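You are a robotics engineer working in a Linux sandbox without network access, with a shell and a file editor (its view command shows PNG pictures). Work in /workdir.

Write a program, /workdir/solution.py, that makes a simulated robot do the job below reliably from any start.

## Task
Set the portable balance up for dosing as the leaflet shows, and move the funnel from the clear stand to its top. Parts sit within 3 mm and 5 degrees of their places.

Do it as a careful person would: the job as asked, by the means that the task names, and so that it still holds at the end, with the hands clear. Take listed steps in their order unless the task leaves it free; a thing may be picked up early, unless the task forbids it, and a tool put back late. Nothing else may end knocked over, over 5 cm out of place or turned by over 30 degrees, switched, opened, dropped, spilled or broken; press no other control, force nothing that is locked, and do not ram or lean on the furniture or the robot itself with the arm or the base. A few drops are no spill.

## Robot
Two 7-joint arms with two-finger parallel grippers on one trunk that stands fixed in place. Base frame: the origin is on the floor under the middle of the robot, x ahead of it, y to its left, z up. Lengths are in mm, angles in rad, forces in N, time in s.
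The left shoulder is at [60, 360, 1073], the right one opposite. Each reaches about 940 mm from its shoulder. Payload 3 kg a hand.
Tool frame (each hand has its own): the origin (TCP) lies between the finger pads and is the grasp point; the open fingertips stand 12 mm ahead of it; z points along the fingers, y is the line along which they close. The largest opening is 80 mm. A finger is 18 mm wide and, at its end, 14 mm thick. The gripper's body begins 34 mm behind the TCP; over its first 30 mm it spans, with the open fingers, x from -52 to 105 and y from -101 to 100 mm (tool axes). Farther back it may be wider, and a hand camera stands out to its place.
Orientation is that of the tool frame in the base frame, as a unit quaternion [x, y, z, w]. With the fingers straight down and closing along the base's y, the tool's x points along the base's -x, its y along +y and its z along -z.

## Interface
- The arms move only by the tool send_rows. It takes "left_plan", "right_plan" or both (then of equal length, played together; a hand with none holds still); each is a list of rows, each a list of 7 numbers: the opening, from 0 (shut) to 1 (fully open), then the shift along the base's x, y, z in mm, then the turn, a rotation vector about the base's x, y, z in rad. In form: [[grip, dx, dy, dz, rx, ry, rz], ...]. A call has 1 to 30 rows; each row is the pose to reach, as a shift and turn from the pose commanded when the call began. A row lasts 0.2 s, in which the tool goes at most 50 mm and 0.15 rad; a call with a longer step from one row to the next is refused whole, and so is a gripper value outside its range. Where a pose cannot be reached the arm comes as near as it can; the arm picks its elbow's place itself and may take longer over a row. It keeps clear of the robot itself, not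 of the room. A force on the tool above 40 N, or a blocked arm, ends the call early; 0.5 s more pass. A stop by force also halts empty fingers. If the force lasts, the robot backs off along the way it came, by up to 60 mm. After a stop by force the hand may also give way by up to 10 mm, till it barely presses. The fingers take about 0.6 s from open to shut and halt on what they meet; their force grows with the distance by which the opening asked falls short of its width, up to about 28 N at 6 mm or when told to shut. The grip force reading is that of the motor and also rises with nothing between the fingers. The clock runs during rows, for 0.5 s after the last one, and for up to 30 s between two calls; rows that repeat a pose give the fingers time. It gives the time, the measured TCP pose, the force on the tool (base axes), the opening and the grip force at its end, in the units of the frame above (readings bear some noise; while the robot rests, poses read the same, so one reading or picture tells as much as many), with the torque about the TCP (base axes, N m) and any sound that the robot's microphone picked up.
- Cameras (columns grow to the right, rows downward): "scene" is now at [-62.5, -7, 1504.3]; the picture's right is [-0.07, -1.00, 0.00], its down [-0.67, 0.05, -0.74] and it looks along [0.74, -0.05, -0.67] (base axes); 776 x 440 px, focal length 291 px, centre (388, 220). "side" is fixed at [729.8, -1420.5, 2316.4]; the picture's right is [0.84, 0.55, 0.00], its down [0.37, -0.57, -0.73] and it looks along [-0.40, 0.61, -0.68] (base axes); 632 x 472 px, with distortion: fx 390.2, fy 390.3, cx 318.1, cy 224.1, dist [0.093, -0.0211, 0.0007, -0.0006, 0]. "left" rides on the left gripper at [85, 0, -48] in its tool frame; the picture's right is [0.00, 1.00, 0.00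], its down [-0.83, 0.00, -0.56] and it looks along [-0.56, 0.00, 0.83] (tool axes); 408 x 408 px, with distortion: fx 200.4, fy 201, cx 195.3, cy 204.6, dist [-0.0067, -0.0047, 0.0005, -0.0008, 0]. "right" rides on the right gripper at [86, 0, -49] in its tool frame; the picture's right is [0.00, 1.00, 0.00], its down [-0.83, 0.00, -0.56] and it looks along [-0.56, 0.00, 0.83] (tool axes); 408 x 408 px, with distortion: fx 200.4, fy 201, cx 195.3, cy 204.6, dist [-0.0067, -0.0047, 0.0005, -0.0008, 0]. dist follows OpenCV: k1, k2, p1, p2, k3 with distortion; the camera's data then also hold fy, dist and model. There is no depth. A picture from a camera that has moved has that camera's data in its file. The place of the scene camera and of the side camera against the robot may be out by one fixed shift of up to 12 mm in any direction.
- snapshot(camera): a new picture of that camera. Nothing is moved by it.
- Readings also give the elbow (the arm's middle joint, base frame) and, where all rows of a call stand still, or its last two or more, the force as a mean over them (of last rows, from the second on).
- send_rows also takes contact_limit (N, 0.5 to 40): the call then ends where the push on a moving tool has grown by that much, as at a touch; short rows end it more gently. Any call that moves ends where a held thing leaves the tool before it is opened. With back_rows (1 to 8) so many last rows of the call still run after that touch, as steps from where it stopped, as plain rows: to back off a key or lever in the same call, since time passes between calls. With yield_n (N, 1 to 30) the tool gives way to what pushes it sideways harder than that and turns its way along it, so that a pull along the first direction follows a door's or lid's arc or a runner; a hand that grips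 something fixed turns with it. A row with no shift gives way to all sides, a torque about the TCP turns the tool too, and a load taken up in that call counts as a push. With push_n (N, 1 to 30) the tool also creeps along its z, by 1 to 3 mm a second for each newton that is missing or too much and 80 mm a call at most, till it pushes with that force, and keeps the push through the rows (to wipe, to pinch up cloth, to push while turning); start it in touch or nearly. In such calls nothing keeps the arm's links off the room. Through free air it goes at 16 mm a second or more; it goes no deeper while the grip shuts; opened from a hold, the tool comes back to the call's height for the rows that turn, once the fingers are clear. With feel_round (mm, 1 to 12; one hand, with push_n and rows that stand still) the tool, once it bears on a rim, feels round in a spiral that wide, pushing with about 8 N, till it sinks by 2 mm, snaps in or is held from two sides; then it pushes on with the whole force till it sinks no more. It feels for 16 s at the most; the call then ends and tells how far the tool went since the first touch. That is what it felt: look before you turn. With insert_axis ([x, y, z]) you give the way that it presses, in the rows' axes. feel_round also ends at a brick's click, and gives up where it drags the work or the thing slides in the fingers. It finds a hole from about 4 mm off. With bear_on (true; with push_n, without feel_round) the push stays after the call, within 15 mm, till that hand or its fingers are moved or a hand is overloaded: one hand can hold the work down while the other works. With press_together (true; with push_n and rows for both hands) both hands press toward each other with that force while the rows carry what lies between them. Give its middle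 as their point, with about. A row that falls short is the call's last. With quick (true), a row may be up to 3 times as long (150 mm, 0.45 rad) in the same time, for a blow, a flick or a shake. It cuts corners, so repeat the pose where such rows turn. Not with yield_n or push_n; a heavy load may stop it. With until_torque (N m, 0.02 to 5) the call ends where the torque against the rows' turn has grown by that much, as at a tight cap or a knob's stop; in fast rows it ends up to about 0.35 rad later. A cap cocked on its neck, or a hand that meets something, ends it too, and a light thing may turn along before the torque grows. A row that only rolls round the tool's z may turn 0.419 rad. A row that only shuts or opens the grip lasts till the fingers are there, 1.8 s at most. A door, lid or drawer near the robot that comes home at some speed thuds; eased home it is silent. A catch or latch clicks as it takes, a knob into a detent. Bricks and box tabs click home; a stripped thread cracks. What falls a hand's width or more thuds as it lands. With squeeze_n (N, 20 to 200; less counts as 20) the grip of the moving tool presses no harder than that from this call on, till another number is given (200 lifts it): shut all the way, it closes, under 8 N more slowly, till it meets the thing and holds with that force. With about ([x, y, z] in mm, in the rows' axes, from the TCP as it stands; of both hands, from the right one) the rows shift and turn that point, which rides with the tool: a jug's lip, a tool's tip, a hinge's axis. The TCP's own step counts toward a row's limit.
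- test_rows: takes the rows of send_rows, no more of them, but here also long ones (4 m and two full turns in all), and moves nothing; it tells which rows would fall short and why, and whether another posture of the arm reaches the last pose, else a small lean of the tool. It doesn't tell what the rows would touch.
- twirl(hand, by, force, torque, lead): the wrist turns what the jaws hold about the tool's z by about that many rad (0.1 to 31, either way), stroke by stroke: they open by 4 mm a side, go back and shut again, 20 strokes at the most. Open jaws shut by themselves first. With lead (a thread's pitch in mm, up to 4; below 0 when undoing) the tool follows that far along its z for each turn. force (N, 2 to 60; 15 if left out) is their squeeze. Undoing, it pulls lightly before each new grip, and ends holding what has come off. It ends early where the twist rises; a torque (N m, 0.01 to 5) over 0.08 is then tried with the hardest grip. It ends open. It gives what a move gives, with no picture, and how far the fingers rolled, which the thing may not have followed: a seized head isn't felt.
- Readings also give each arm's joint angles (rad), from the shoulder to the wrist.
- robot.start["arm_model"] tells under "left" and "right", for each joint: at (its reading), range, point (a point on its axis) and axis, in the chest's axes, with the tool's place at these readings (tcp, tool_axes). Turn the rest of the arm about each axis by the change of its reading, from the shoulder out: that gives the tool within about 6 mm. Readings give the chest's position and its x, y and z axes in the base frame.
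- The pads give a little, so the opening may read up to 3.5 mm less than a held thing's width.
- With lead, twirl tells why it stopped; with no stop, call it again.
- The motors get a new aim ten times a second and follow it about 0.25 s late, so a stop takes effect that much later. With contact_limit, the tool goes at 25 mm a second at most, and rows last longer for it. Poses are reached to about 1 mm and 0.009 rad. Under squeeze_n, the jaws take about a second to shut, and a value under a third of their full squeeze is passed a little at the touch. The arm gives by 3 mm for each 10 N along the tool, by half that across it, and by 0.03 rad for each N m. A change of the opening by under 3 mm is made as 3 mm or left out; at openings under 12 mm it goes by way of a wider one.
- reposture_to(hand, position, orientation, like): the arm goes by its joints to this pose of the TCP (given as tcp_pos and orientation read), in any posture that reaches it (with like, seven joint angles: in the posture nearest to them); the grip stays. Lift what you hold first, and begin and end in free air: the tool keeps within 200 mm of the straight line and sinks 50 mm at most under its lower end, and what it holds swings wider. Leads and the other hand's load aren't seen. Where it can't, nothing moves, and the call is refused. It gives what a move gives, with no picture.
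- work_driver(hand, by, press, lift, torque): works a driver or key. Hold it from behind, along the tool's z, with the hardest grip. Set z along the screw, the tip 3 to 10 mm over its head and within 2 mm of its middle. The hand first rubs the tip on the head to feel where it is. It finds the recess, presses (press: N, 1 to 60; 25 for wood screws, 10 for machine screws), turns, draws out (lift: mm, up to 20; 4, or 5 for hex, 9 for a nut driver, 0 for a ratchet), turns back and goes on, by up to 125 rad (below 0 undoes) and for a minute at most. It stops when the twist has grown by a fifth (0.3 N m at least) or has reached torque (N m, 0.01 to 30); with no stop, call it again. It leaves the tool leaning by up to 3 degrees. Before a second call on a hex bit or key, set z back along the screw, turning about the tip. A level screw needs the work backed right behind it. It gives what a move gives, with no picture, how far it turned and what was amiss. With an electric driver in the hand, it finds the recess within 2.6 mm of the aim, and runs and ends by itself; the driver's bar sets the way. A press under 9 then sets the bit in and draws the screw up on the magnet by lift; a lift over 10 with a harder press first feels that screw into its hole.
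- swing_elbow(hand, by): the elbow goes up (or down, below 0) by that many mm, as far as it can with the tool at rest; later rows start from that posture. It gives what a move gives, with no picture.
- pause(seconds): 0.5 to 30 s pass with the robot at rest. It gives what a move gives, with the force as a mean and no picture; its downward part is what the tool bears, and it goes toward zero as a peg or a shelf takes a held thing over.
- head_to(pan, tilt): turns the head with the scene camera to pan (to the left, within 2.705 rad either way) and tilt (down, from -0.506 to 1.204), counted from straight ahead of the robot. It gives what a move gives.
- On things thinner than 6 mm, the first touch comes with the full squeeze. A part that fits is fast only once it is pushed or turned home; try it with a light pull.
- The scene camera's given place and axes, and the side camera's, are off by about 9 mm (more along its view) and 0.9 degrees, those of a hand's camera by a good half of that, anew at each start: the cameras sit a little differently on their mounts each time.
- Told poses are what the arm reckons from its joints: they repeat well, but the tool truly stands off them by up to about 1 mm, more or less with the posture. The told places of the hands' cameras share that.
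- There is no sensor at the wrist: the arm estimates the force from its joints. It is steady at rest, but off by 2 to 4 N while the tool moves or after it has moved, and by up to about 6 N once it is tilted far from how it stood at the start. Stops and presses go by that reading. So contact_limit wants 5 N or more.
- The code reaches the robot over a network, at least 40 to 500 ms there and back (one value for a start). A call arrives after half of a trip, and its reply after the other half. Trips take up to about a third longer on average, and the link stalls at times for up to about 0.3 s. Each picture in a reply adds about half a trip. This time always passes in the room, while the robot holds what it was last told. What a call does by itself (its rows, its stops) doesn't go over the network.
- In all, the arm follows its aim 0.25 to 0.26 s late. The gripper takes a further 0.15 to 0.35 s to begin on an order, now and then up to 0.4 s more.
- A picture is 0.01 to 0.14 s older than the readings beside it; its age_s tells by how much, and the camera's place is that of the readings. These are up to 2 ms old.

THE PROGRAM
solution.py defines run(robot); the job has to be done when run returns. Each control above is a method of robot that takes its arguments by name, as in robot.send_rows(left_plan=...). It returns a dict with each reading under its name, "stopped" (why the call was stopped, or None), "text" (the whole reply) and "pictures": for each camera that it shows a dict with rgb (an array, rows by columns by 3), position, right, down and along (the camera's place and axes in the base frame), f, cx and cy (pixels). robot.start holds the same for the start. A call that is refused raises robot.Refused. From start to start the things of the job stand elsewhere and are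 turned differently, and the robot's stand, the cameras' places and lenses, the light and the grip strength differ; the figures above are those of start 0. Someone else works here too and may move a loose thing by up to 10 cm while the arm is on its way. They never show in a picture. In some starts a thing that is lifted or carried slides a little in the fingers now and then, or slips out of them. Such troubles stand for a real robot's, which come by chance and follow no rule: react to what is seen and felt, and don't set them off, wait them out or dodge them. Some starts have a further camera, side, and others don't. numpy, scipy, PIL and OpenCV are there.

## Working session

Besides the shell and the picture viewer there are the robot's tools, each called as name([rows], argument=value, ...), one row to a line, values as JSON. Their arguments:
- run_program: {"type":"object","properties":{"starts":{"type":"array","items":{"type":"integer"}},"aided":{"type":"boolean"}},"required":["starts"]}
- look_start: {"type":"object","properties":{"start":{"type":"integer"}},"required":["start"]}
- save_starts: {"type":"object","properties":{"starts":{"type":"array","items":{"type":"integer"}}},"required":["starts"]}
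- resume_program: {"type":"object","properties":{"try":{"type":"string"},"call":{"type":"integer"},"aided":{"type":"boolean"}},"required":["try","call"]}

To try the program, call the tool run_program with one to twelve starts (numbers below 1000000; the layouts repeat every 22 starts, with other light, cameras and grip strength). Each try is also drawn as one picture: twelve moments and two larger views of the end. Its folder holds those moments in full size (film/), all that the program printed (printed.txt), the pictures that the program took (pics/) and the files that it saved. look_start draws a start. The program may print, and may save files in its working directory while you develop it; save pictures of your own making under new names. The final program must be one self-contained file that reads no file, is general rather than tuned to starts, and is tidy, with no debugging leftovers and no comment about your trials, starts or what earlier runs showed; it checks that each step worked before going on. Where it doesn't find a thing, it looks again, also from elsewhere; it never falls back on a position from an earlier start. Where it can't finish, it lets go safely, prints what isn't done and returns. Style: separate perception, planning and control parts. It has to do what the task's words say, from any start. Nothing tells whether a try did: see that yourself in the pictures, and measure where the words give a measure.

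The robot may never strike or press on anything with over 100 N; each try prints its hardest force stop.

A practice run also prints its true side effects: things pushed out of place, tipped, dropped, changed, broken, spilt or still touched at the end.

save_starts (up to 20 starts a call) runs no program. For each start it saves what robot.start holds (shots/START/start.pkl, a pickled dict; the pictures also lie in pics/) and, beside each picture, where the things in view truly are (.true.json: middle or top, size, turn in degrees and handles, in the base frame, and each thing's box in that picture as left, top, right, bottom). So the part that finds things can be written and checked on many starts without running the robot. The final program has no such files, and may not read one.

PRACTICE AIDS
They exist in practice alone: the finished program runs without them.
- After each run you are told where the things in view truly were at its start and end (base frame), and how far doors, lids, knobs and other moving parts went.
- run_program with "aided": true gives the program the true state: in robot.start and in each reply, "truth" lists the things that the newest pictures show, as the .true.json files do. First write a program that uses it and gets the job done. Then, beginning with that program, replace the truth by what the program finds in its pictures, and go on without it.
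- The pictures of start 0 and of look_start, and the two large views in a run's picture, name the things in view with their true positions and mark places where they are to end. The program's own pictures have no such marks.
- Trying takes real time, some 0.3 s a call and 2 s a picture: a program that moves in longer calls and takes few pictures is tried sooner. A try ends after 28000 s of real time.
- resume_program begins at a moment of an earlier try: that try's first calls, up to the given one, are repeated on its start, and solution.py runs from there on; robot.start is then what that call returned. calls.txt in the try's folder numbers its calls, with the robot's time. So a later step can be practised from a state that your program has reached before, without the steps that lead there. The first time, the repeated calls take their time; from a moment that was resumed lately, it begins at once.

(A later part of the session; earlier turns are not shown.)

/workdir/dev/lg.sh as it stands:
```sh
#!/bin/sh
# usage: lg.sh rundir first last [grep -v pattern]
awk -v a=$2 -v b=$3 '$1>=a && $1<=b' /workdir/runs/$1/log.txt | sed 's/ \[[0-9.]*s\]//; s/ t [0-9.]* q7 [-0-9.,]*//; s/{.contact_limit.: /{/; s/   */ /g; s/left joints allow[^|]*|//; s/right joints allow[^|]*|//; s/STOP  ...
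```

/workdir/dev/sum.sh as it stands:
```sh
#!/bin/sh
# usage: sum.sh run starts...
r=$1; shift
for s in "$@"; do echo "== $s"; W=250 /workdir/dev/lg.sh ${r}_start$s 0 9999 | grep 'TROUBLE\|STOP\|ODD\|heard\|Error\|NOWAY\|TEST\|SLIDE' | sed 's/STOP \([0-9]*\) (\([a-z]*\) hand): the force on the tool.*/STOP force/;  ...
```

run_program(starts=[0,1,2,3,4,5,6,8,9,10,12,13], aided=true)

```text
start 0: the program ran to its end; ended at 363 s after 222 calls; force stops 0; side effects: none; picture: runs/037_start0/film.png
truly, at the start (base frame, mm): black vial pan middle [618.0, -160.0, 738.0], turned -79.0 degrees; dosing vial middle [679.0, -326.0, 753.0], turned -109.0 degrees; glass pane middle [722.0, 281.0, 782.0], turned -3.0 degrees; glass pane middle [720.0, 241.0, 782.0], turned -3.0 degrees; glass pane middle [718.0, 201.0, 782.0], turned -3.0 degrees; glass pane middle [716.0, 161.0, 782.0], turned -3.0 degrees; shield lid middle [864.0, 125.0, 740.0], turned -85.0 degrees; black funnel cup middle [843.0, -267.0, 810.0], turned -74.0 degrees; powder funnel middle [862.0, -334.0, 795.0], turned -74.0 degrees; pane rack middle [719.0, 221.0, 739.0], turned -93.0 degrees; clear stand middle [853.0, -301.0, 767.0], turned -74.0 degrees; portable balance middle [780.0, -50.0, 798.0], turned -90.0 degrees
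truly, at the end (base frame, mm): black vial pan middle [618.0, -160.0, 738.0], turned -79.0 degrees; dosing vial middle [679.0, -326.0, 753.0], turned -109.0 degrees; glass pane middle [722.0, 281.0, 782.0], turned -3.0 degrees; glass pane middle [661.0, 80.0, 726.0], turned -38.0 degrees; glass pane middle [784.0, -103.0, 820.0], turned 14.0 degrees; glass pane middle [824.0, -34.0, 820.0], turned -76.0 degrees; shield lid middle [864.0, 125.0, 740.0], turned -85.0 degrees; black funnel cup middle [843.0, -267.0, 810.0], turned -74.0 degrees; powder funnel middle [862.0, -334.0, 795.0], turned -74.0 degrees; pane rack middle [719.0, 221.0, 739.0], turned -93.0 degrees; clear stand middle [853.0, -301.0, 767.0], turned -74.0 degrees

start 1: the program ran to its end; ended at 318 s after 192 calls; force stops 0; side effects: none; picture: runs/037_start1/film.png
truly, at the start (base frame, mm): black vial pan middle [615.0, -124.0, 738.0], turned -93.0 degrees; dosing vial middle [635.0, -288.0, 753.0], turned -89.0 degrees; glass pane middle [684.0, 237.0, 782.0], turned 15.0 degrees; glass pane middle [695.0, 199.0, 782.0], turned 15.0 degrees; glass pane middle [705.0, 160.0, 782.0], turned 15.0 degrees; glass pane middle [716.0, 122.0, 782.0], turned 15.0 degrees; shield lid middle [879.0, 203.0, 740.0], turned -91.0 degrees; black funnel cup middle [870.0, -246.0, 810.0], turned -120.0 degrees; powder funnel middle [835.0, -306.0, 795.0], turned -120.0 degrees; pane rack middle [700.0, 180.0, 739.0], turned -75.0 degrees; clear stand middle [852.0, -277.0, 767.0], turned -120.0 degrees; portable balance middle [780.0, -50.0, 798.0], turned -90.0 degrees
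truly, at the end (base frame, mm): black vial pan middle [615.0, -124.0, 738.0], turned -93.0 degrees; dosing vial middle [635.0, -288.0, 753.0], turned -89.0 degrees; glass pane middle [685.0, 235.0, 782.0], turned 15.0 degrees; glass pane middle [750.0, 64.0, 762.0], turned 10.0 degrees; glass pane middle [833.0, -8.0, 820.0], turned -74.0 degrees; glass pane middle [716.0, 120.0, 782.0], turned 15.0 degrees; shield lid middle [879.0, 203.0, 740.0], turned -91.0 degrees; black funnel cup middle [870.0, -246.0, 810.0], turned -120.0 degrees; powder funnel middle [835.0, -306.0, 795.0], turned -120.0 degrees; pane rack middle [701.0, 177.0, 739.0], turned -75.0 degrees; clear stand middle [852.0, -277.0, 767.0], turned -120.0 degrees

start 2: the program ran to its end; ended at 310 s after 205 calls; force stops 0; side effects: none; picture: runs/037_start2/film.png
truly, at the start (base frame, mm): black vial pan middle [733.0, -240.0, 738.0], turned -108.0 degrees; dosing vial middle [735.0, -334.0, 753.0], turned -81.0 degrees; glass pane middle [737.0, 205.0, 782.0], turned -14.0 degrees; glass pane middle [728.0, 167.0, 782.0], turned -14.0 degrees; glass pane middle [719.0, 128.0, 782.0], turned -14.0 degrees; glass pane middle [709.0, 89.0, 782.0], turned -14.0 degrees; shield lid middle [909.0, 225.0, 740.0], turned -84.0 degrees; black funnel cup middle [842.0, -305.0, 810.0], turned -71.0 degrees; powder funnel middle [865.0, -371.0, 795.0], turned -71.0 degrees; pane rack middle [723.0, 147.0, 739.0], turned -104.0 degrees; clear stand middle [854.0, -339.0, 767.0], turned -71.0 degrees; portable balance middle [780.0, -50.0, 798.0], turned -90.0 degrees
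truly, at the end (base frame, mm): black vial pan middle [733.0, -240.0, 738.0], turned -108.0 degrees; dosing vial middle [735.0, -334.0, 753.0], turned -81.0 degrees; glass pane middle [737.0, 206.0, 782.0], turned -14.0 degrees; glass pane middle [728.0, 167.0, 782.0], turned -14.0 degrees; glass pane middle [830.0, -15.0, 820.0], turned -75.0 degrees; glass pane middle [703.0, 56.0, 787.0], turned -14.0 degrees; shield lid middle [909.0, 225.0, 740.0], turned -84.0 degrees; black funnel cup middle [842.0, -305.0, 810.0], turned -71.0 degrees; powder funnel middle [865.0, -371.0, 795.0], turned -71.0 degrees; pane rack middle [723.0, 147.0, 739.0], turned -104.0 degrees; clear stand middle [854.0, -339.0, 767.0], turned -71.0 degrees

start 3: the program ran to its end; ended at 1286 s after 857 calls; force stops 0; side effects: none; picture: runs/037_start3/film.png
truly, at the start (base frame, mm): black vial pan middle [716.0, -259.0, 738.0], turned -91.0 degrees; dosing vial middle [661.0, -342.0, 753.0], turned -124.0 degrees; glass pane middle [626.0, 237.0, 782.0], turned 5.0 degrees; glass pane middle [629.0, 197.0, 782.0], turned 5.0 degrees; glass pane middle [633.0, 157.0, 782.0], turned 5.0 degrees; glass pane middle [636.0, 117.0, 782.0], turned 5.0 degrees; shield lid middle [834.0, 223.0, 740.0], turned -53.0 degrees; black funnel cup middle [858.0, -306.0, 810.0], turned -122.0 degrees; powder funnel middle [821.0, -366.0, 795.0], turned -122.0 degrees; pane rack middle [631.0, 177.0, 739.0], turned -85.0 degrees; clear stand middle [839.0, -337.0, 767.0], turned -122.0 degrees; portable balance middle [780.0, -50.0, 798.0], turned -90.0 degrees
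truly, at the end (base frame, mm): black vial pan middle [716.0, -259.0, 738.0], turned -91.0 degrees; dosing vial middle [661.0, -342.0, 753.0], turned -124.0 degrees; glass pane middle [763.0, 29.0, 820.0], turned 15.0 degrees; glass pane middle [724.0, -40.0, 820.0], turned -75.0 degrees; glass pane middle [793.0, -81.0, 820.0], turned 15.0 degrees; glass pane middle [834.0, -10.0, 820.0], turned -75.0 degrees; shield lid middle [834.0, 223.0, 740.0], turned -53.0 degrees; black funnel cup middle [858.0, -306.0, 810.0], turned -122.0 degrees; powder funnel middle [821.0, -366.0, 795.0], turned -122.0 degrees; pane rack middle [632.0, 171.0, 739.0], turned -86.0 degrees; clear stand middle [839.0, -337.0, 767.0], turned -122.0 degrees

start 4: the program ran to its end; ended at 356 s after 203 calls; force stops 0; side effects: none; picture: runs/037_start4/film.png
truly, at the start (base frame, mm): black vial pan middle [746.0, -252.0, 738.0], turned -114.0 degrees; dosing vial middle [664.0, -289.0, 753.0], turned -85.0 degrees; glass pane middle [668.0, 269.0, 782.0], turned -1.0 degrees; glass pane middle [667.0, 229.0, 782.0], turned -1.0 degrees; glass pane middle [666.0, 189.0, 782.0], turned -1.0 degrees; glass pane middle [666.0, 149.0, 782.0], turned -1.0 degrees; shield lid middle [839.0, 243.0, 740.0], turned -109.0 degrees; black funnel cup middle [849.0, -259.0, 810.0], turned -95.0 degrees; powder funnel middle [843.0, -329.0, 795.0], turned -95.0 degrees; pane rack middle [667.0, 209.0, 739.0], turned -91.0 degrees; clear stand middle [846.0, -295.0, 767.0], turned -95.0 degrees; portable balance middle [780.0, -50.0, 798.0], turned -90.0 degrees
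truly, at the end (base frame, mm): black vial pan middle [746.0, -252.0, 738.0], turned -114.0 degrees; dosing vial middle [664.0, -289.0, 753.0], turned -85.0 degrees; glass pane middle [691.0, 166.0, 754.0], turned 6.0 degrees; glass pane middle [725.0, -40.0, 820.0], turned -74.0 degrees; glass pane middle [796.0, -79.0, 820.0], turned 16.0 degrees; glass pane middle [835.0, -8.0, 820.0], turned -74.0 degrees; shield lid middle [839.0, 243.0, 740.0], turned -109.0 degrees; black funnel cup middle [849.0, -259.0, 810.0], turned -95.0 degrees; powder funnel middle [843.0, -329.0, 795.0], turned -95.0 degrees; pane rack middle [667.0, 212.0, 739.0], turned -92.0 degrees; clear stand middle [846.0, -295.0, 767.0], turned -95.0 degrees

start 5: the program ran to its end; ended at 418 s after 200 calls; force stops 0; side effects: none; picture: runs/037_start5/film.png
truly, at the start (base frame, mm): black vial pan middle [681.0, -188.0, 738.0], turned -100.0 degrees; dosing vial middle [614.0, -249.0, 753.0], turned -99.0 degrees; glass pane middle [684.0, 205.0, 782.0], turned -22.0 degrees; glass pane middle [669.0, 168.0, 782.0], turned -22.0 degrees; glass pane middle [654.0, 131.0, 782.0], turned -22.0 degrees; glass pane middle [638.0, 94.0, 782.0], turned -22.0 degrees; shield lid middle [892.0, 211.0, 740.0], turned -116.0 degrees; black funnel cup middle [827.0, -277.0, 810.0], turned -61.0 degrees; powder funnel middle [861.0, -338.0, 795.0], turned -61.0 degrees; pane rack middle [661.0, 150.0, 739.0], turned -112.0 degrees; clear stand middle [845.0, -308.0, 767.0], turned -61.0 degrees; portable balance middle [780.0, -50.0, 798.0], turned -90.0 degrees
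truly, at the end (base frame, mm): black vial pan middle [681.0, -188.0, 738.0], turned -100.0 degrees; dosing vial middle [614.0, -249.0, 753.0], turned -99.0 degrees; glass pane middle [835.0, -9.0, 820.0], turned -74.0 degrees; glass pane middle [651.0, 115.0, 782.0], turned -8.0 degrees; glass pane middle [654.0, 134.0, 782.0], turned -22.0 degrees; glass pane middle [640.0, 97.0, 782.0], turned -22.0 degrees; shield lid middle [892.0, 211.0, 740.0], turned -116.0 degrees; black funnel cup middle [827.0, -277.0, 810.0], turned -61.0 degrees; powder funnel middle [861.0, -338.0, 795.0], turned -61.0 degrees; pane rack middle [662.0, 152.0, 739.0], turned -112.0 degrees; clear stand middle [845.0, -308.0, 767.0], turned -61.0 degrees

start 6: the program ran to its end; ended at 424 s after 275 calls; force stops 0; side effects: none; picture: runs/037_start6/film.png
truly, at the start (base frame, mm): black vial pan middle [667.0, -184.0, 738.0], turned -92.0 degrees; dosing vial middle [810.0, -372.0, 753.0], turned -79.0 degrees; glass pane middle [668.0, 310.0, 782.0], turned 22.0 degrees; glass pane middle [683.0, 273.0, 782.0], turned 22.0 degrees; glass pane middle [698.0, 236.0, 782.0], turned 22.0 degrees; glass pane middle [713.0, 199.0, 782.0], turned 22.0 degrees; shield lid middle [899.0, 240.0, 740.0], turned -81.0 degrees; black funnel cup middle [901.0, -205.0, 810.0], turned -128.0 degrees; powder funnel middle [858.0, -260.0, 795.0], turned -128.0 degrees; pane rack middle [691.0, 254.0, 739.0], turned -68.0 degrees; portable balance middle [780.0, -50.0, 798.0], turned -90.0 degrees; clear stand middle [879.0, -233.0, 767.0], turned -128.0 degrees
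truly, at the end (base frame, mm): black vial pan middle [667.0, -184.0, 738.0], turned -92.0 degrees; dosing vial middle [810.0, -372.0, 753.0], turned -79.0 degrees; glass pane middle [917.0, 177.0, 742.0], turned -165.0 degrees; glass pane middle [682.0, 274.0, 782.0], turned 22.0 degrees; glass pane middle [835.0, -10.0, 820.0], turned -74.0 degrees; glass pane middle [647.0, 78.0, 726.0], turned 20.0 degrees; shield lid middle [899.0, 240.0, 740.0], turned -81.0 degrees; black funnel cup middle [901.0, -205.0, 810.0], turned -128.0 degrees; powder funnel middle [858.0, -260.0, 795.0], turned -128.0 degrees; pane rack middle [690.0, 255.0, 739.0], turned -68.0 degrees

start 8: the program ran to its end; ended at 259 s after 156 calls; force stops 0; side effects: none; picture: runs/037_start8/film.png
truly, at the start (base frame, mm): black vial pan middle [848.0, -216.0, 738.0], turned -114.0 degrees; dosing vial middle [622.0, -266.0, 753.0], turned -67.0 degrees; glass pane middle [642.0, 247.0, 782.0], turned 32.0 degrees; glass pane middle [663.0, 213.0, 782.0], turned 32.0 degrees; glass pane middle [684.0, 179.0, 782.0], turned 32.0 degrees; glass pane middle [706.0, 145.0, 782.0], turned 32.0 degrees; shield lid middle [926.0, 174.0, 740.0], turned -100.0 degrees; black funnel cup middle [811.0, -316.0, 810.0], turned -99.0 degrees; powder funnel middle [801.0, -385.0, 795.0], turned -99.0 degrees; pane rack middle [674.0, 196.0, 739.0], turned -58.0 degrees; portable balance middle [780.0, -50.0, 798.0], turned -90.0 degrees
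truly, at the end (base frame, mm): black vial pan middle [848.0, -216.0, 738.0], turned -114.0 degrees; dosing vial middle [622.0, -266.0, 753.0], turned -67.0 degrees; glass pane middle [641.0, 248.0, 782.0], turned 32.0 degrees; glass pane middle [662.0, 214.0, 782.0], turned 32.0 degrees; glass pane middle [684.0, 180.0, 782.0], turned 32.0 degrees; glass pane middle [717.0, 96.0, 741.0], turned 31.0 degrees; shield lid middle [926.0, 174.0, 740.0], turned -100.0 degrees; black funnel cup middle [811.0, -316.0, 810.0], turned -99.0 degrees; powder funnel middle [801.0, -385.0, 795.0], turned -99.0 degrees; pane rack middle [673.0, 197.0, 739.0], turned -58.0 degrees; clear stand middle [806.0, -351.0, 767.0], turned -99.0 degrees

start 9: the program ran to its end; ended at 477 s after 284 calls; force stops 0; side effects: none; picture: runs/037_start9/film.png
truly, at the start (base frame, mm): black vial pan middle [632.0, -221.0, 738.0], turned -64.0 degrees; dosing vial middle [825.0, -381.0, 753.0], turned -70.0 degrees; glass pane middle [676.0, 224.0, 782.0], turned -6.0 degrees; glass pane middle [672.0, 184.0, 782.0], turned -6.0 degrees; glass pane middle [668.0, 144.0, 782.0], turned -6.0 degrees; glass pane middle [664.0, 105.0, 782.0], turned -6.0 degrees; shield lid middle [897.0, 212.0, 740.0], turned -86.0 degrees; black funnel cup middle [809.0, -237.0, 810.0], turned -89.0 degrees; powder funnel middle [810.0, -307.0, 795.0], turned -89.0 degrees; clear stand middle [809.0, -273.0, 767.0], turned -89.0 degrees; pane rack middle [670.0, 164.0, 739.0], turned -96.0 degrees; portable balance middle [780.0, -50.0, 798.0], turned -90.0 degrees
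truly, at the end (base frame, mm): black vial pan middle [632.0, -221.0, 738.0], turned -64.0 degrees; dosing vial middle [825.0, -381.0, 753.0], turned -70.0 degrees; glass pane middle [723.0, -41.0, 820.0], turned -75.0 degrees; glass pane middle [603.0, 191.0, 779.0], turned -6.0 degrees; glass pane middle [793.0, -81.0, 820.0], turned 16.0 degrees; glass pane middle [833.0, -10.0, 820.0], turned -74.0 degrees; shield lid middle [897.0, 212.0, 740.0], turned -86.0 degrees; black funnel cup middle [809.0, -237.0, 810.0], turned -89.0 degrees; powder funnel middle [810.0, -307.0, 795.0], turned -89.0 degrees; pane rack middle [670.0, 164.0, 739.0], turned -96.0 degrees; clear stand middle [809.0, -273.0, 767.0], turned -89.0 degrees

start 10: the program ran to its end; ended at 246 s after 162 calls; force stops 0; side effects: none; picture: runs/037_start10/film.png
truly, at the start (base frame, mm): black vial pan middle [636.0, -226.0, 738.0], turned -53.0 degrees; dosing vial middle [742.0, -205.0, 753.0], turned -100.0 degrees; glass pane middle [666.0, 251.0, 782.0], turned 9.0 degrees; glass pane middle [672.0, 211.0, 782.0], turned 9.0 degrees; glass pane middle [678.0, 172.0, 782.0], turned 9.0 degrees; glass pane middle [685.0, 132.0, 782.0], turned 9.0 degrees; shield lid middle [885.0, 179.0, 740.0], turned -84.0 degrees; black funnel cup middle [868.0, -253.0, 810.0], turned -97.0 degrees; powder funnel middle [860.0, -323.0, 795.0], turned -97.0 degrees; pane rack middle [675.0, 191.0, 739.0], turned -81.0 degrees; portable balance middle [780.0, -50.0, 798.0], turned -90.0 degrees; clear stand middle [864.0, -289.0, 767.0], turned -97.0 degrees
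truly, at the end (base frame, mm): black vial pan middle [636.0, -226.0, 738.0], turned -53.0 degrees; dosing vial middle [742.0, -205.0, 753.0], turned -100.0 degrees; glass pane middle [564.0, 300.0, 726.0], turned -92.0 degrees; glass pane middle [673.0, 211.0, 782.0], turned 9.0 degrees; glass pane middle [679.0, 171.0, 782.0], turned 9.0 degrees; glass pane middle [685.0, 132.0, 782.0], turned 9.0 degrees; shield lid middle [885.0, 179.0, 740.0], turned -84.0 degrees; black funnel cup middle [868.0, -253.0, 810.0], turned -97.0 degrees; powder funnel middle [860.0, -323.0, 795.0], turned -97.0 degrees; pane rack middle [675.0, 191.0, 739.0], turned -81.0 degrees

start 12: the program ran to its end; ended at 568 s after 370 calls; force stops 0; side effects: none; picture: runs/037_start12/film.png
truly, at the start (base frame, mm): black vial pan middle [710.0, -261.0, 738.0], turned -117.0 degrees; dosing vial middle [730.0, -357.0, 753.0], turned -127.0 degrees; glass pane middle [668.0, 215.0, 782.0], turned 34.0 degrees; glass pane middle [690.0, 181.0, 782.0], turned 34.0 degrees; glass pane middle [713.0, 148.0, 782.0], turned 34.0 degrees; glass pane middle [735.0, 115.0, 782.0], turned 34.0 degrees; shield lid middle [885.0, 212.0, 740.0], turned -73.0 degrees; black funnel cup middle [841.0, -247.0, 810.0], turned -99.0 degrees; powder funnel middle [830.0, -316.0, 795.0], turned -99.0 degrees; pane rack middle [701.0, 165.0, 739.0], turned -56.0 degrees; clear stand middle [835.0, -282.0, 767.0], turned -99.0 degrees
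truly, at the end (base frame, mm): black vial pan middle [710.0, -261.0, 738.0], turned -117.0 degrees; dosing vial middle [730.0, -357.0, 753.0], turned -127.0 degrees; glass pane middle [835.0, -9.0, 820.0], turned -74.0 degrees; glass pane middle [797.0, -79.0, 820.0], turned 16.0 degrees; glass pane middle [726.0, -41.0, 820.0], turned -74.0 degrees; glass pane middle [685.0, 54.0, 765.0], turned 11.0 degrees; shield lid middle [885.0, 212.0, 740.0], turned -73.0 degrees; black funnel cup middle [841.0, -247.0, 810.0], turned -99.0 degrees; powder funnel middle [830.0, -316.0, 795.0], turned -99.0 degrees; pane rack middle [697.0, 173.0, 739.0], turned -56.0 degrees; clear stand middle [835.0, -282.0, 767.0], turned -99.0 degrees

start 13: the program ran to its end; ended at 321 s after 198 calls; force stops 0; side effects: none; picture: runs/037_start13/film.png
truly, at the start (base frame, mm): black vial pan middle [614.0, -212.0, 738.0], turned -86.0 degrees; dosing vial middle [752.0, -325.0, 753.0], turned -95.0 degrees; glass pane middle [679.0, 280.0, 782.0], turned 4.0 degrees; glass pane middle [682.0, 240.0, 782.0], turned 4.0 degrees; glass pane middle [685.0, 200.0, 782.0], turned 4.0 degrees; glass pane middle [688.0, 161.0, 782.0], turned 4.0 degrees; shield lid middle [869.0, 219.0, 740.0], turned -73.0 degrees; black funnel cup middle [875.0, -281.0, 810.0], turned -108.0 degrees; powder funnel middle [853.0, -348.0, 795.0], turned -108.0 degrees; pane rack middle [684.0, 220.0, 739.0], turned -86.0 degrees; portable balance middle [780.0, -50.0, 798.0], turned -90.0 degrees; clear stand middle [864.0, -316.0, 767.0], turned -108.0 degrees
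truly, at the end (base frame, mm): black vial pan middle [614.0, -212.0, 738.0], turned -86.0 degrees; dosing vial middle [752.0, -325.0, 753.0], turned -95.0 degrees; glass pane middle [834.0, -10.0, 820.0], turned -74.0 degrees; glass pane middle [665.0, 206.0, 782.0], turned 6.0 degrees; glass pane middle [686.0, 197.0, 782.0], turned 4.0 degrees; glass pane middle [689.0, 159.0, 782.0], turned 4.0 degrees; shield lid middle [869.0, 219.0, 740.0], turned -73.0 degrees; black funnel cup middle [875.0, -281.0, 810.0], turned -108.0 degrees; powder funnel middle [853.0, -348.0, 795.0], turned -108.0 degrees; pane rack middle [684.0, 219.0, 739.0], turned -86.0 degrees
```

```bash
cd /workdir && for d in runs/037_start*; do echo "== $d"; grep 'INJECT\|FELL\|STUCK' $d/log.txt | cut -c1-190; done
```

```text
== runs/037_start0
141 INJECT ('pane', 2) D 289 [716.2  55.8 983.5]
144 FELL pane [661.0, 80.0, 726.0] in rack [ -51.3 -145.9    0.6] yaw -35 tilt 90 z [725.0, 728.0] others [60]
216 TROUBLE STUCK the pane could not be found again
== runs/037_start1
111 INJECT ('pane', 1) D 267 [735.5  42.2 988.8]
114 FELL pane [750.0, 64.0, 762.0] in rack [  19.7 -123.    36.4] yaw -5 tilt 42 z [725.0, 799.0] others [-60, 60]
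186 TROUBLE STUCK the pane could not be found again
== runs/037_start10
81 INJECT ('pane', 0) D 207 [695.8 185.1 988. ]
84 FELL pane [564.0, 300.0, 726.0] in rack [  92.4 -125.9    0.3] yaw 79 tilt 90 z [725.0, 728.0] others [-20, 20, 60]
156 TROUBLE STUCK the pane could not be found again
== runs/037_start12
179 INJECT ('pane', 3) D 67 [726.2 113.2 921.7]
182 FELL pane [697.0, 93.0, 782.0] in rack [47.3 60.5 57.9] yaw 0 tilt 10 z [725.0, 840.0] others []
364 TROUBLE STUCK the pane could not be found again
== runs/037_start13
117 INJECT ('pane', 1) D 176 [684.8 188.2 989.4]
120 FELL pane [665.0, 206.0, 782.0] in rack [18.6 12.  56.2] yaw 2 tilt 10 z [733.0, 830.0] others [20, 60]
192 TROUBLE STUCK the pane could not be found again
== runs/037_start2
77 INJECT ('pane', 0) D 128 [695.2  92.2 989.9]
80 FELL pane [703.0, 56.0, 787.0] in rack [  1.6 -93.3  61.7] yaw 0 tilt 45 z [751.0, 822.0] others [-20, 20, 60]
199 TROUBLE STUCK the pane could not be found again
== runs/037_start3
186 INJECT ('pane', 3) D 78 [626.6 234.6 944.7]
== runs/037_start4
192 INJECT ('pane', 3) D 204 [707.4 176.1 981.1]
195 FELL pane [691.0, 166.0, 754.0] in rack [ 23.1 -46.7  30.6] yaw 7 tilt 90 z [753.0, 756.0] others []
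197 TROUBLE STUCK the pane or its place is out of reach
== runs/037_start5
119 INJECT ('pane', 1) D 250 [727.2  34.7 988.3]
194 TROUBLE STUCK the pane could not be found again
== runs/037_start6
81 INJECT ('pane', 0) D 285 [738.5 164.  988.9]
84 FELL pane [917.0, 177.0, 742.0] in rack [-178.2  159.    16.9] yaw -8 tilt 109 z [725.0, 760.0] others [-20, 20, 60]
194 INJECT ('pane', 1) D 175 [723.5 118.1 988.3]
197 FELL pane [917.0, 177.0, 742.0] in rack [ 178.4 -159.7   16.9] yaw -7 tilt 109 z [725.0, 760.0] others [20, 60]
197 FELL pane [647.0, 78.0, 726.0] in rack [-109.  -147.9    0.9] yaw -2 tilt 90 z [725.0, 728.0] others [20, 60]
269 TROUBLE STUCK the pane could not be found again
== runs/037_start8
150 TROUBLE STUCK the pane could not be found again
== runs/037_start9
151 INJECT ('pane', 2) D 112 [669.3 183.3 986.9]
203 INJECT ('pane', 3) D 121 [669.1 182.7 986.1]
206 FELL pane [603.0, 191.0, 779.0] in rack [-68.5  21.3  50.7] yaw 0 tilt 6 z [725.0, 834.0] others []
278 TROUBLE STUCK the pane could not be found again
```

```bash
cd /workdir && N=40 W=120 dev/sum.sh 037 3 | grep -v 'NOWAY\|ODD' | head -40
```

```text
== 3
186 TROUBLE the pane slipped out of the fingers
219 rows l 11 [ 0. 0. -13.] g0 {7.0} -> [762.4 28.9 953.6] f [-0.4 0.6 1.5] w 2.8 STOP force
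229 rows l 11 [ 0. 0. -13.] g0 {7.0} -> [764.5 28.3 952.8] f [-1.5 0.7 0.8] w 2.8 STOP force
245 rows l 11 [ 0. 0. -13.] g0 {7.0} -> [762.6 28.7 953.1] f [-1.9 0.5 0.9] w 2.8 STOP force
259 rows l 11 [ 0. 0. -13.] g0 {7.0} -> [763.2 28.9 952.6] f [-0.1 -0.7 1.8] w 2.8 STOP force
273 rows l 11 [ 0. 0. -13.] g0 {7.0} -> [763.4 26.6 952.8] f [-1.4 1.8 0.5] w 2.8 STOP force
283 rows l 11 [ 0. 0. -13.] g0 {7.0} -> [765.2 28.5 952.4] f [-0.5 0.3 0.8] w 2.8 STOP force
296 rows l 11 [ 0. 0. -13.] g0 {7.0} -> [760.8 27.7 952.2] f [-1.1 0.3 0. ] w 2.8 STOP force
319 rows l 11 [ 0. 0. -13.] g0 {7.0} -> [763.9 28.5 951.9] f [-0.9 1.1 0.1] w 2.8 STOP force
320 TROUBLE the pane would not go in
326 rows l 13 [ 0. 0. -30.] g0 {7.0} -> [627.9 233.3 815.9] f [-1.8 0.5 1.6] w 2.8 STOP force
366 rows l 11 [ 0. 0. -13.] g0 {7.0} -> [763.6 29. 952.8] f [-1.1 0.3 -0.3] w 2.8 STOP force
388 rows l 11 [ 0. 0. -13.] g0 {7.0} -> [764.4 28.3 953.2] f [0. 1.3 1.7] w 2.8 STOP force
403 rows l 11 [ 0. 0. -13.] g0 {7.0} -> [763.1 27.9 953.2] f [-1.3 0.3 1.5] w 2.8 STOP force
410 rows l 11 [ 0. 0. -13.] g0 {7.0} -> [763.4 29.6 953.1] f [-1.3 0.3 2.3] w 2.8 STOP force
420 rows l 11 [ 0. 0. -13.] g0 {7.0} -> [763.5 27.6 952.8] f [-1.7 0.7 1.2] w 2.8 STOP force
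435 rows l 11 [ 0. 0. -13.] g0 {7.0} -> [764.6 28.6 953.1] f [-0.3 0.7 1. ] w 2.8 STOP force
450 rows l 11 [ 0. 0. -13.] g0 {7.0} -> [761.6 28.3 952.4] f [-1.5 0.1 1.5] w 2.8 STOP force
459 rows l 11 [ 0. 0. -13.] g0 {7.0} -> [762.2 28.2 952.6] f [-1.4 0.9 1.1] w 2.8 STOP force
460 TROUBLE the pane would not go in
524 rows l 11 [ 0. 0. -13.] g0 {7.0} -> [764.3 29.1 952.6] f [-0.6 0.6 -0.9] w 2.8 STOP force
550 rows l 11 [ 0. 0. -13.] g0 {7.0} -> [764.3 28.4 953. ] f [-0.4 0.8 2.9] w 2.8 STOP force
566 rows l 11 [ 0. 0. -13.] g0 {7.0} -> [762.9 28. 952.9] f [-0.8 -1.1 0.4] w 2.8 STOP force
576 rows l 11 [ 0. 0. -13.] g0 {7.0} -> [763.3 29.8 952.6] f [-1.5 0.1 2.2] w 2.8 STOP force
606 rows l 11 [ 0. 0. -13.] g0 {7.0} -> [765.6 27.2 952.6] f [-1.1 -0.1 1.1] w 2.8 STOP force
616 rows l 11 [ 0. 0. -13.] g0 {7.0} -> [766.2 29.4 951.9] f [-1.7 -0.3 1.3] w 2.8 STOP force
626 rows l 11 [ 0. 0. -13.] g0 {7.0} -> [761. 27.9 952.6] f [-1.6 0.8 0.6] w 2.8 STOP force
636 rows l 11 [ 0. 0. -13.] g0 {7.0} -> [763.6 28.3 951.9] f [-1.6 -0.6 2.1] w 2.8 STOP force
637 TROUBLE the pane would not go in
644 rows l 13 [ 0. 0. -30.] g0 {7.0} -> [628.6 231. 835.7] f [-0.7 0.1 1.3] w 2.8 STOP force
685 rows l 11 [ 0. 0. -13.] g0 {7.0} -> [762.5 28.2 953.4] f [-1.6 0.5 1. ] w 2.8 STOP force
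695 rows l 11 [ 0. 0. -13.] g0 {7.0} -> [765. 28.6 952. ] f [-1.5 0.5 0.7] w 2.8 STOP force
719 rows l 11 [ 0. 0. -13.] g0 {7.0} -> [762. 28.6 952.9] f [-0.9 0.3 1.7] w 2.8 STOP force
729 rows l 11 [ 0. 0. -13.] g0 {7.0} -> [763.4 29. 952.7] f [-0.4 1.3 2.3] w 2.8 STOP force
740 rows l 11 [ 0. 0. -13.] g0 {7.0} -> [762.5 27.3 952.2] f [-0.3 0.4 0.5] w 2.8 STOP force
756 rows l 11 [ 0. 0. -13.] g0 {7.0} -> [764.8 28.5 952.2] f [-1.1 0.1 2.4] w 2.8 STOP force
771 measure_held pane True off seat [ -3.7 -0.6 105.4 -0.3 -0. -0.1] SLIDE [-4.1 -1.4 -0.5]
784 rows l 11 [ 0. 0. -13.] g0 {7.0} -> [760.7 27.2 952.2] f [-0.3 0.7 1. ] w 2.8 STOP force
794 rows l 11 [ 0. 0. -13.] g0 {7.0} -> [762.6 28.5 951.7] f [0. 0.8 1.3] w 2.8 STOP force
```

```bash
cd /workdir && W=175 dev/lg.sh 037_start3 186 246 'TEXT\|rack\|rows l 2 \|balance' | cut -c1-175 | head -48; grep 'measure_held' runs/037_start3/log.txt | tail -4 | cut -c1-150
```

```text
186 INJECT ('pane', 3) D 78 [626.6 234.6 944.7]
186 TROUBLE the pane slipped out of the fingers
186 PRINT Trying again, as the pane slipped out of the fingers.
187 rows l 3 [0. 0. 0.] g25 -> [626.5 234.3 944.5] f [-0.8 -0.3 -0.5] w 24.8
188 rows r 3 [0. 0. 0.] g80 -> [ 785.1 -171.6 957.5] f [ 0.4 -2.1 0. ] w 79.7
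191 is_seen pane True (626.8 234.1 734.8 y4.0 l0.1) 0.71 err [12.8 0.1 1.8] yaw 4.0 tilt 0
191 seek pane True (626.8 234.1 734.8 y4.0 l0.1)
191 plan_step the left pane in its slots left cost 0.2 grasp [-0.6 0. 80.4] pick [ 4. 10. 0.1] spare 256 place [15.1 10. -0. ] spare 56 whole True
195 rows r 2 [-1. -0.7 -0.1] g80 -> [ 784.2 -172.6 957.4] f [ 0.5 -1.9 -0.4] w 79.7
195 post_observer [ 784.2 -172.6 957.4] [95.8 45.5 0.2]
196 is_seen pane True (627.1 234.0 734.8 y4.1 l0.1) 0.75 err [13.1 -0.1 1.8] yaw 4.0 tilt 0
197 rows l 7 [ 0.3 -0.1 -61. ] g20 -> [626.6 233.9 855.9] f [0.3 1.8 1.2] w 19.7
198 is_seen pane True (627.3 234.0 734.8 y4.1 l0.0) 0.68 err [13.3 -0. 1.8] yaw 4.0 tilt 0
203 rows l 13 [ 0. 0. -41.] g20 {7.0} -> [626.5 233.1 815.1] f [-1.4 -0.3 0.7] w 19.7
204 is_seen pane True (627.7 234.1 734.8 y4.2 l0.0) 0.43 err [13.7 0.2 1.8] yaw 4.0 tilt 0
205 rows l 3 [0. 0. 0.] g0 -> [626.6 233.5 815.2] f [-0.8 0.9 0.7] w 2.8
206 rows l 9 [ 0. 0. 30.] g0 {12.0} -> [626.3 233.4 845.4] f [-1.8 0.9 -1.6] w 2.8
207 rows l 9 [ 0. 0. 138.7] g0 -> [626.6 233.1 983.7] f [-1.5 0.2 -0.1] w 2.8
209 rows l 10 [ 135.3 -205.9 0.4] g0 -> [761.7 27.6 983.8] f [-1.5 0.7 -0.5] w 2.8
212 is_seen pane True (762.0 27.5 903.1 y15.0 l0.3) 0.41 0.29 err [12.2 2.7 1.1] yaw 15.0 tilt 0
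212 measure_held pane True off seat [ -1.4 0. 130.6 -0.1 0.3 -0.1] slid [-0.9 -0.6 -0.7]
213 rows l 7 [ 0.7 0.8 -24.3] g0 {12.0} -> [762.7 28. 959.1] f [-1.9 0.8 -0.8] w 2.8
218 is_seen pane True (763.4 28.2 878.3 y15.0 l0.5) 0.39 0.33 err [12. 2.3 1.3] yaw 15.0 tilt 1
218 measure_held pane True off seat [ 0.1 0.1 105.8 -0.3 -0.4 -0.1] slid [-1.2 -0.7 -0.8]
219 rows l 11 [ 0. 0. -13.] g0 {7.0} -> [762.4 28.9 953.6] f [-0.4 0.6 1.5] w 2.8 STOP 9 (left hand): the force on the tool changed by as much as was asked; the commanded pose
220 rows l 4 [-0.1 -0.6 5.5] g0 {12.0} -> [761.8 27.8 958.8] f [-2. -0.6 1.1] w 2.8
222 is_seen pane True (762.9 28.1 878.2 y15.0 l0.3) 0.41 0.32 err [12.8 2.9 2.2] yaw 15.0 tilt 0
222 measure_held pane True off seat [ -0.4 0.2 105.7 0.2 -0.2 -0.1] slid [-0.6 -0.5 -0.3]
228 is_seen pane True (765.0 27.9 877.8 y15.1 l0.4) 0.44 0.32 err [12.8 3.1 1.8] yaw 15.0 tilt 0
228 measure_held pane True off seat [ 1.5 -0.5 105.3 -0.3 -0.2 -0. ] slid [-0.2 -0.3 -0.7]
229 rows l 11 [ 0. 0. -13.] g0 {7.0} -> [764.5 28.3 952.8] f [-1.5 0.7 0.8] w 2.8 STOP 10 (left hand): the force on the tool changed by as much as was asked; the commanded pos
230 rows l 4 [-0.5 0.4 6. ] g0 {12.0} -> [763. 28.7 958.7] f [-1.4 0.4 -1.7] w 2.8
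232 is_seen pane True (764.3 28.6 878.0 y15.5 l0.1) 0.44 0.32 err [13.3 2.6 2. ] yaw 15.0 tilt 0
232 measure_held pane True off seat [ 1.1 0.4 105.5 -0.1 -0.1 0.4] slid [-0.6 -0.6 -0.5]
233 rows l 3 [-3.1 -1.1 -0.2] g0 {12.0} -> [760.1 27.8 958.7] f [-0.6 0. -0.9] w 2.8
238 is_seen pane True (760.0 27.2 877.6 y15.1 l0.4) 0.39 0.35 err [12.3 2.3 1.6] yaw 15.0 tilt 1
238 measure_held pane True off seat [ -3.6 0.1 105.1 0. 0.4 0. ] slid [-1.6 -0.8 -0.8]
244 is_seen pane True (762.6 28.1 877.6 y15.1 l0.2) 0.36 0.34 err [12.4 2.2 1.6] yaw 15.0 tilt 0
244 measure_held pane True off seat [ -0.8 0.3 105.1 -0.2 -0.1 0. ] slid [-2.1 -0.9 -0.7]
245 rows l 11 [ 0. 0. -13.] g0 {7.0} -> [762.6 28.7 953.1] f [-1.9 0.5 0.9] w 2.8 STOP 9 (left hand): the force on the tool changed by as much as was asked; the commanded pose
246 rows l 4 [ 1.1 -0. 5.2] g0 {12.0} -> [763.6 28.6 957.8] f [-1.6 0. -1.5] w 2.8
787 measure_held pane True off seat [ -2.6   0.  105.1   0.    0.4  -0.1] slid [-2.1 -0.9 -0.6] [0.6s]
793 measure_held pane True off seat [ -0.5  -0.3 105.4  -0.3  -0.1  -0.1] slid [-2.5 -1.2 -0.4] [0.6s]
838 measure_held pane True off seat [-10.3  -0.2 130.1   0.3   0.1  -0.2] SLIDE [-9.9 -3.2 -0.2] [0.6s]
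844 measure_held pane True off seat [ -0.6   0.3 104.5  -0.2   0.1  -0.1] SLIDE [-9.7 -3.3 -0.1] [0.6s]
```

```bash
cd /workdir && W=165 dev/lg.sh 037_start8 62 84 'TEXT\|rack' | head -30
```

```text
62 rows r 16 [-230.7 -225.9 107.2] g36 -> [ 500.4 -330. 1024.6] f [-1.2 0.7 -1.6] w 36.0
62 plan_step the back pane in its slots left cost 5.9 grasp [-14. 0. 86.2] pick [32.3 35. -0. ] spare 189 place [-75.2 35. -0. ] spare 23 whole True
64 rows l 8 [ 194.6 -190.9 -107.8] g20 -> [693.5 139. 916.3] f [-1.5 0.9 -0.7] w 20.1
66 rows r 10 [186.3 190.7 -35.4] g80 -> [ 686.8 -139.5 989. ] f [-1.1 0. 1.3] w 79.5
66 post_observer [ 686.8 -139.5 989. ] [40. 35.5 -0.1]
67 is_seen pane True (705.2 146.9 732.9 y32.3 l0.0) 0.78 err [-0.8 1.9 -0.1] yaw 32.0 tilt 0
68 rows l 7 [ -0.5 0.4 -61. ] g20 -> [693.8 139.3 855.7] f [-0.6 1.7 -0.7] w 20.1
69 is_seen pane True (705.6 147.4 732.9 y32.3 l0.0) 0.68 err [-0.4 2.4 -0.1] yaw 32.0 tilt 0
70 rows l 2 [0.4 0.4 0. ] g20 {12.0} -> [693.8 139.5 855.8] f [-0.6 1.6 -0.5] w 20.1
71 rows l 12 [ 0. 0. -36.8] g20 {7.0} -> [694. 139.3 819.3] f [-0.5 1.6 -1.1] w 20.1
72 is_seen pane True (705.7 147.6 732.9 y32.4 l0.0) 0.71 err [-0.3 2.6 -0.1] yaw 32.0 tilt 0
73 rows l 3 [0. 0. 0.] g0 -> [694. 139.3 819.3] f [-0.5 0.9 -1.3] w 2.7
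74 rows l 9 [ 0. 0. 30.] g0 {12.0} -> [694.6 140.1 848.9] f [ 0.2 1.1 -0.1] w 2.7
75 rows l 9 [ 0. 0. 139.4] g0 -> [694.2 139.5 920.1] f [ 0.2 -1.6 -1.2] w 0.0 STOP 5 (left hand): the held thing left the tool; the commanded pose is now the measure
75 ODD [('glass pane', [717.0, 96.0, 741.0], 31.0, 108)]
75 TROUBLE the pane slipped out of the fingers
75 PRINT Trying again, as the pane slipped out of the fingers.
76 rows l 3 [0. 0. 0.] g12 -> [694.3 139.3 920.2] f [ 0.2 -1.6 -1.1] w 12.0
76 ODD [('glass pane', [717.0, 96.0, 741.0], 31.0, 108)]
77 rows r 3 [0. 0. 0.] g80 -> [ 686.7 -139.2 989.2] f [-1. 0.2 1.5] w 79.5
77 ODD [('glass pane', [717.0, 96.0, 741.0], 31.0, 108)]
78 ODD [('glass pane', [717.0, 96.0, 741.0], 31.0, 108)]
79 ODD [('glass pane', [717.0, 96.0, 741.0], 31.0, 108)]
79 is_seen balance True (772.7 -36.0 724.9 y14.8 l0.0) 0.00 0.87 err [ 0.7 0.4 -0.1] yaw -75.0 tilt 0
79 seek balance True (772.7 -36.0 724.9 y14.8 l0.0)
80 ODD [('glass pane', [717.0, 96.0, 741.0], 31.0, 108)]
80 is_seen pane False (704.9 148.8 732.9 y32.3 l1.5) 0.15 err [ 21.6 -32.3 -0.1] yaw 32.0 tilt 0
80 seek pane False (705.7 148.5 732.9 y32.2 l0.1)
82 rows r 10 [-186.7 -190.8 35.7] g80 -> [ 499.6 -330.2 1024.9] f [-1.4 1. -0.4] w 79.5
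82 ODD [('glass pane', [717.0, 96.0, 741.0], 31.0, 108)]
```

```bash
cd /workdir; ls; wc -l src/*.py; cat dev/build.sh; ls dev; ls runs | tail -20
```

```text
__pycache__
dev
pics
runs
shots
solution.py
src
start0
truth.py
v
  143 src/a_geometry.py
  117 src/b_shapes_core.py
  155 src/c_shapes.py
  178 src/d_perception_core.py
  161 src/e_fit.py
  175 src/e_scene.py
   96 src/f_planning_core.py
  257 src/f_planning_more.py
  104 src/g_control.py
  373 src/h_job.py
 1759 total
#!/bin/sh
# usage: build.sh [extra dev files...]  -> solution.py
cd /workdir && cat src/*.py "$@" > solution.py && python3 -m py_compile solution.py
bench.py
build.sh
chk.sh
counter
crop.py
ev.py
evraw.py
inject.json
lax.py
lg.sh
lib0.py
m1.pkl
m1.py
m2.pkl
m2.py
m3.py
metro.py
mont.py
off.py
ov.py
src_bak_027
src_bak_034
sub.py
sum.sh
t1.py
t2.py
t_cal.py
t_held.py
t_pane.py
t_pick.py
t_plan.py
t_rack.py
t_search.py
t_seated.py
t_vial.py
trace.py
vis.py
x_drop.py
x_far.py
x_inject.py
x_slide.py
x_slip.py
x_survey.py
036_start37
036_start38
036_start39
036_start40
036_start41
036_start42
036_start43
036_start55
037_start0
037_start1
037_start10
037_start12
037_start13
037_start2
037_start3
037_start4
037_start5
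037_start6
037_start8
037_start9
```

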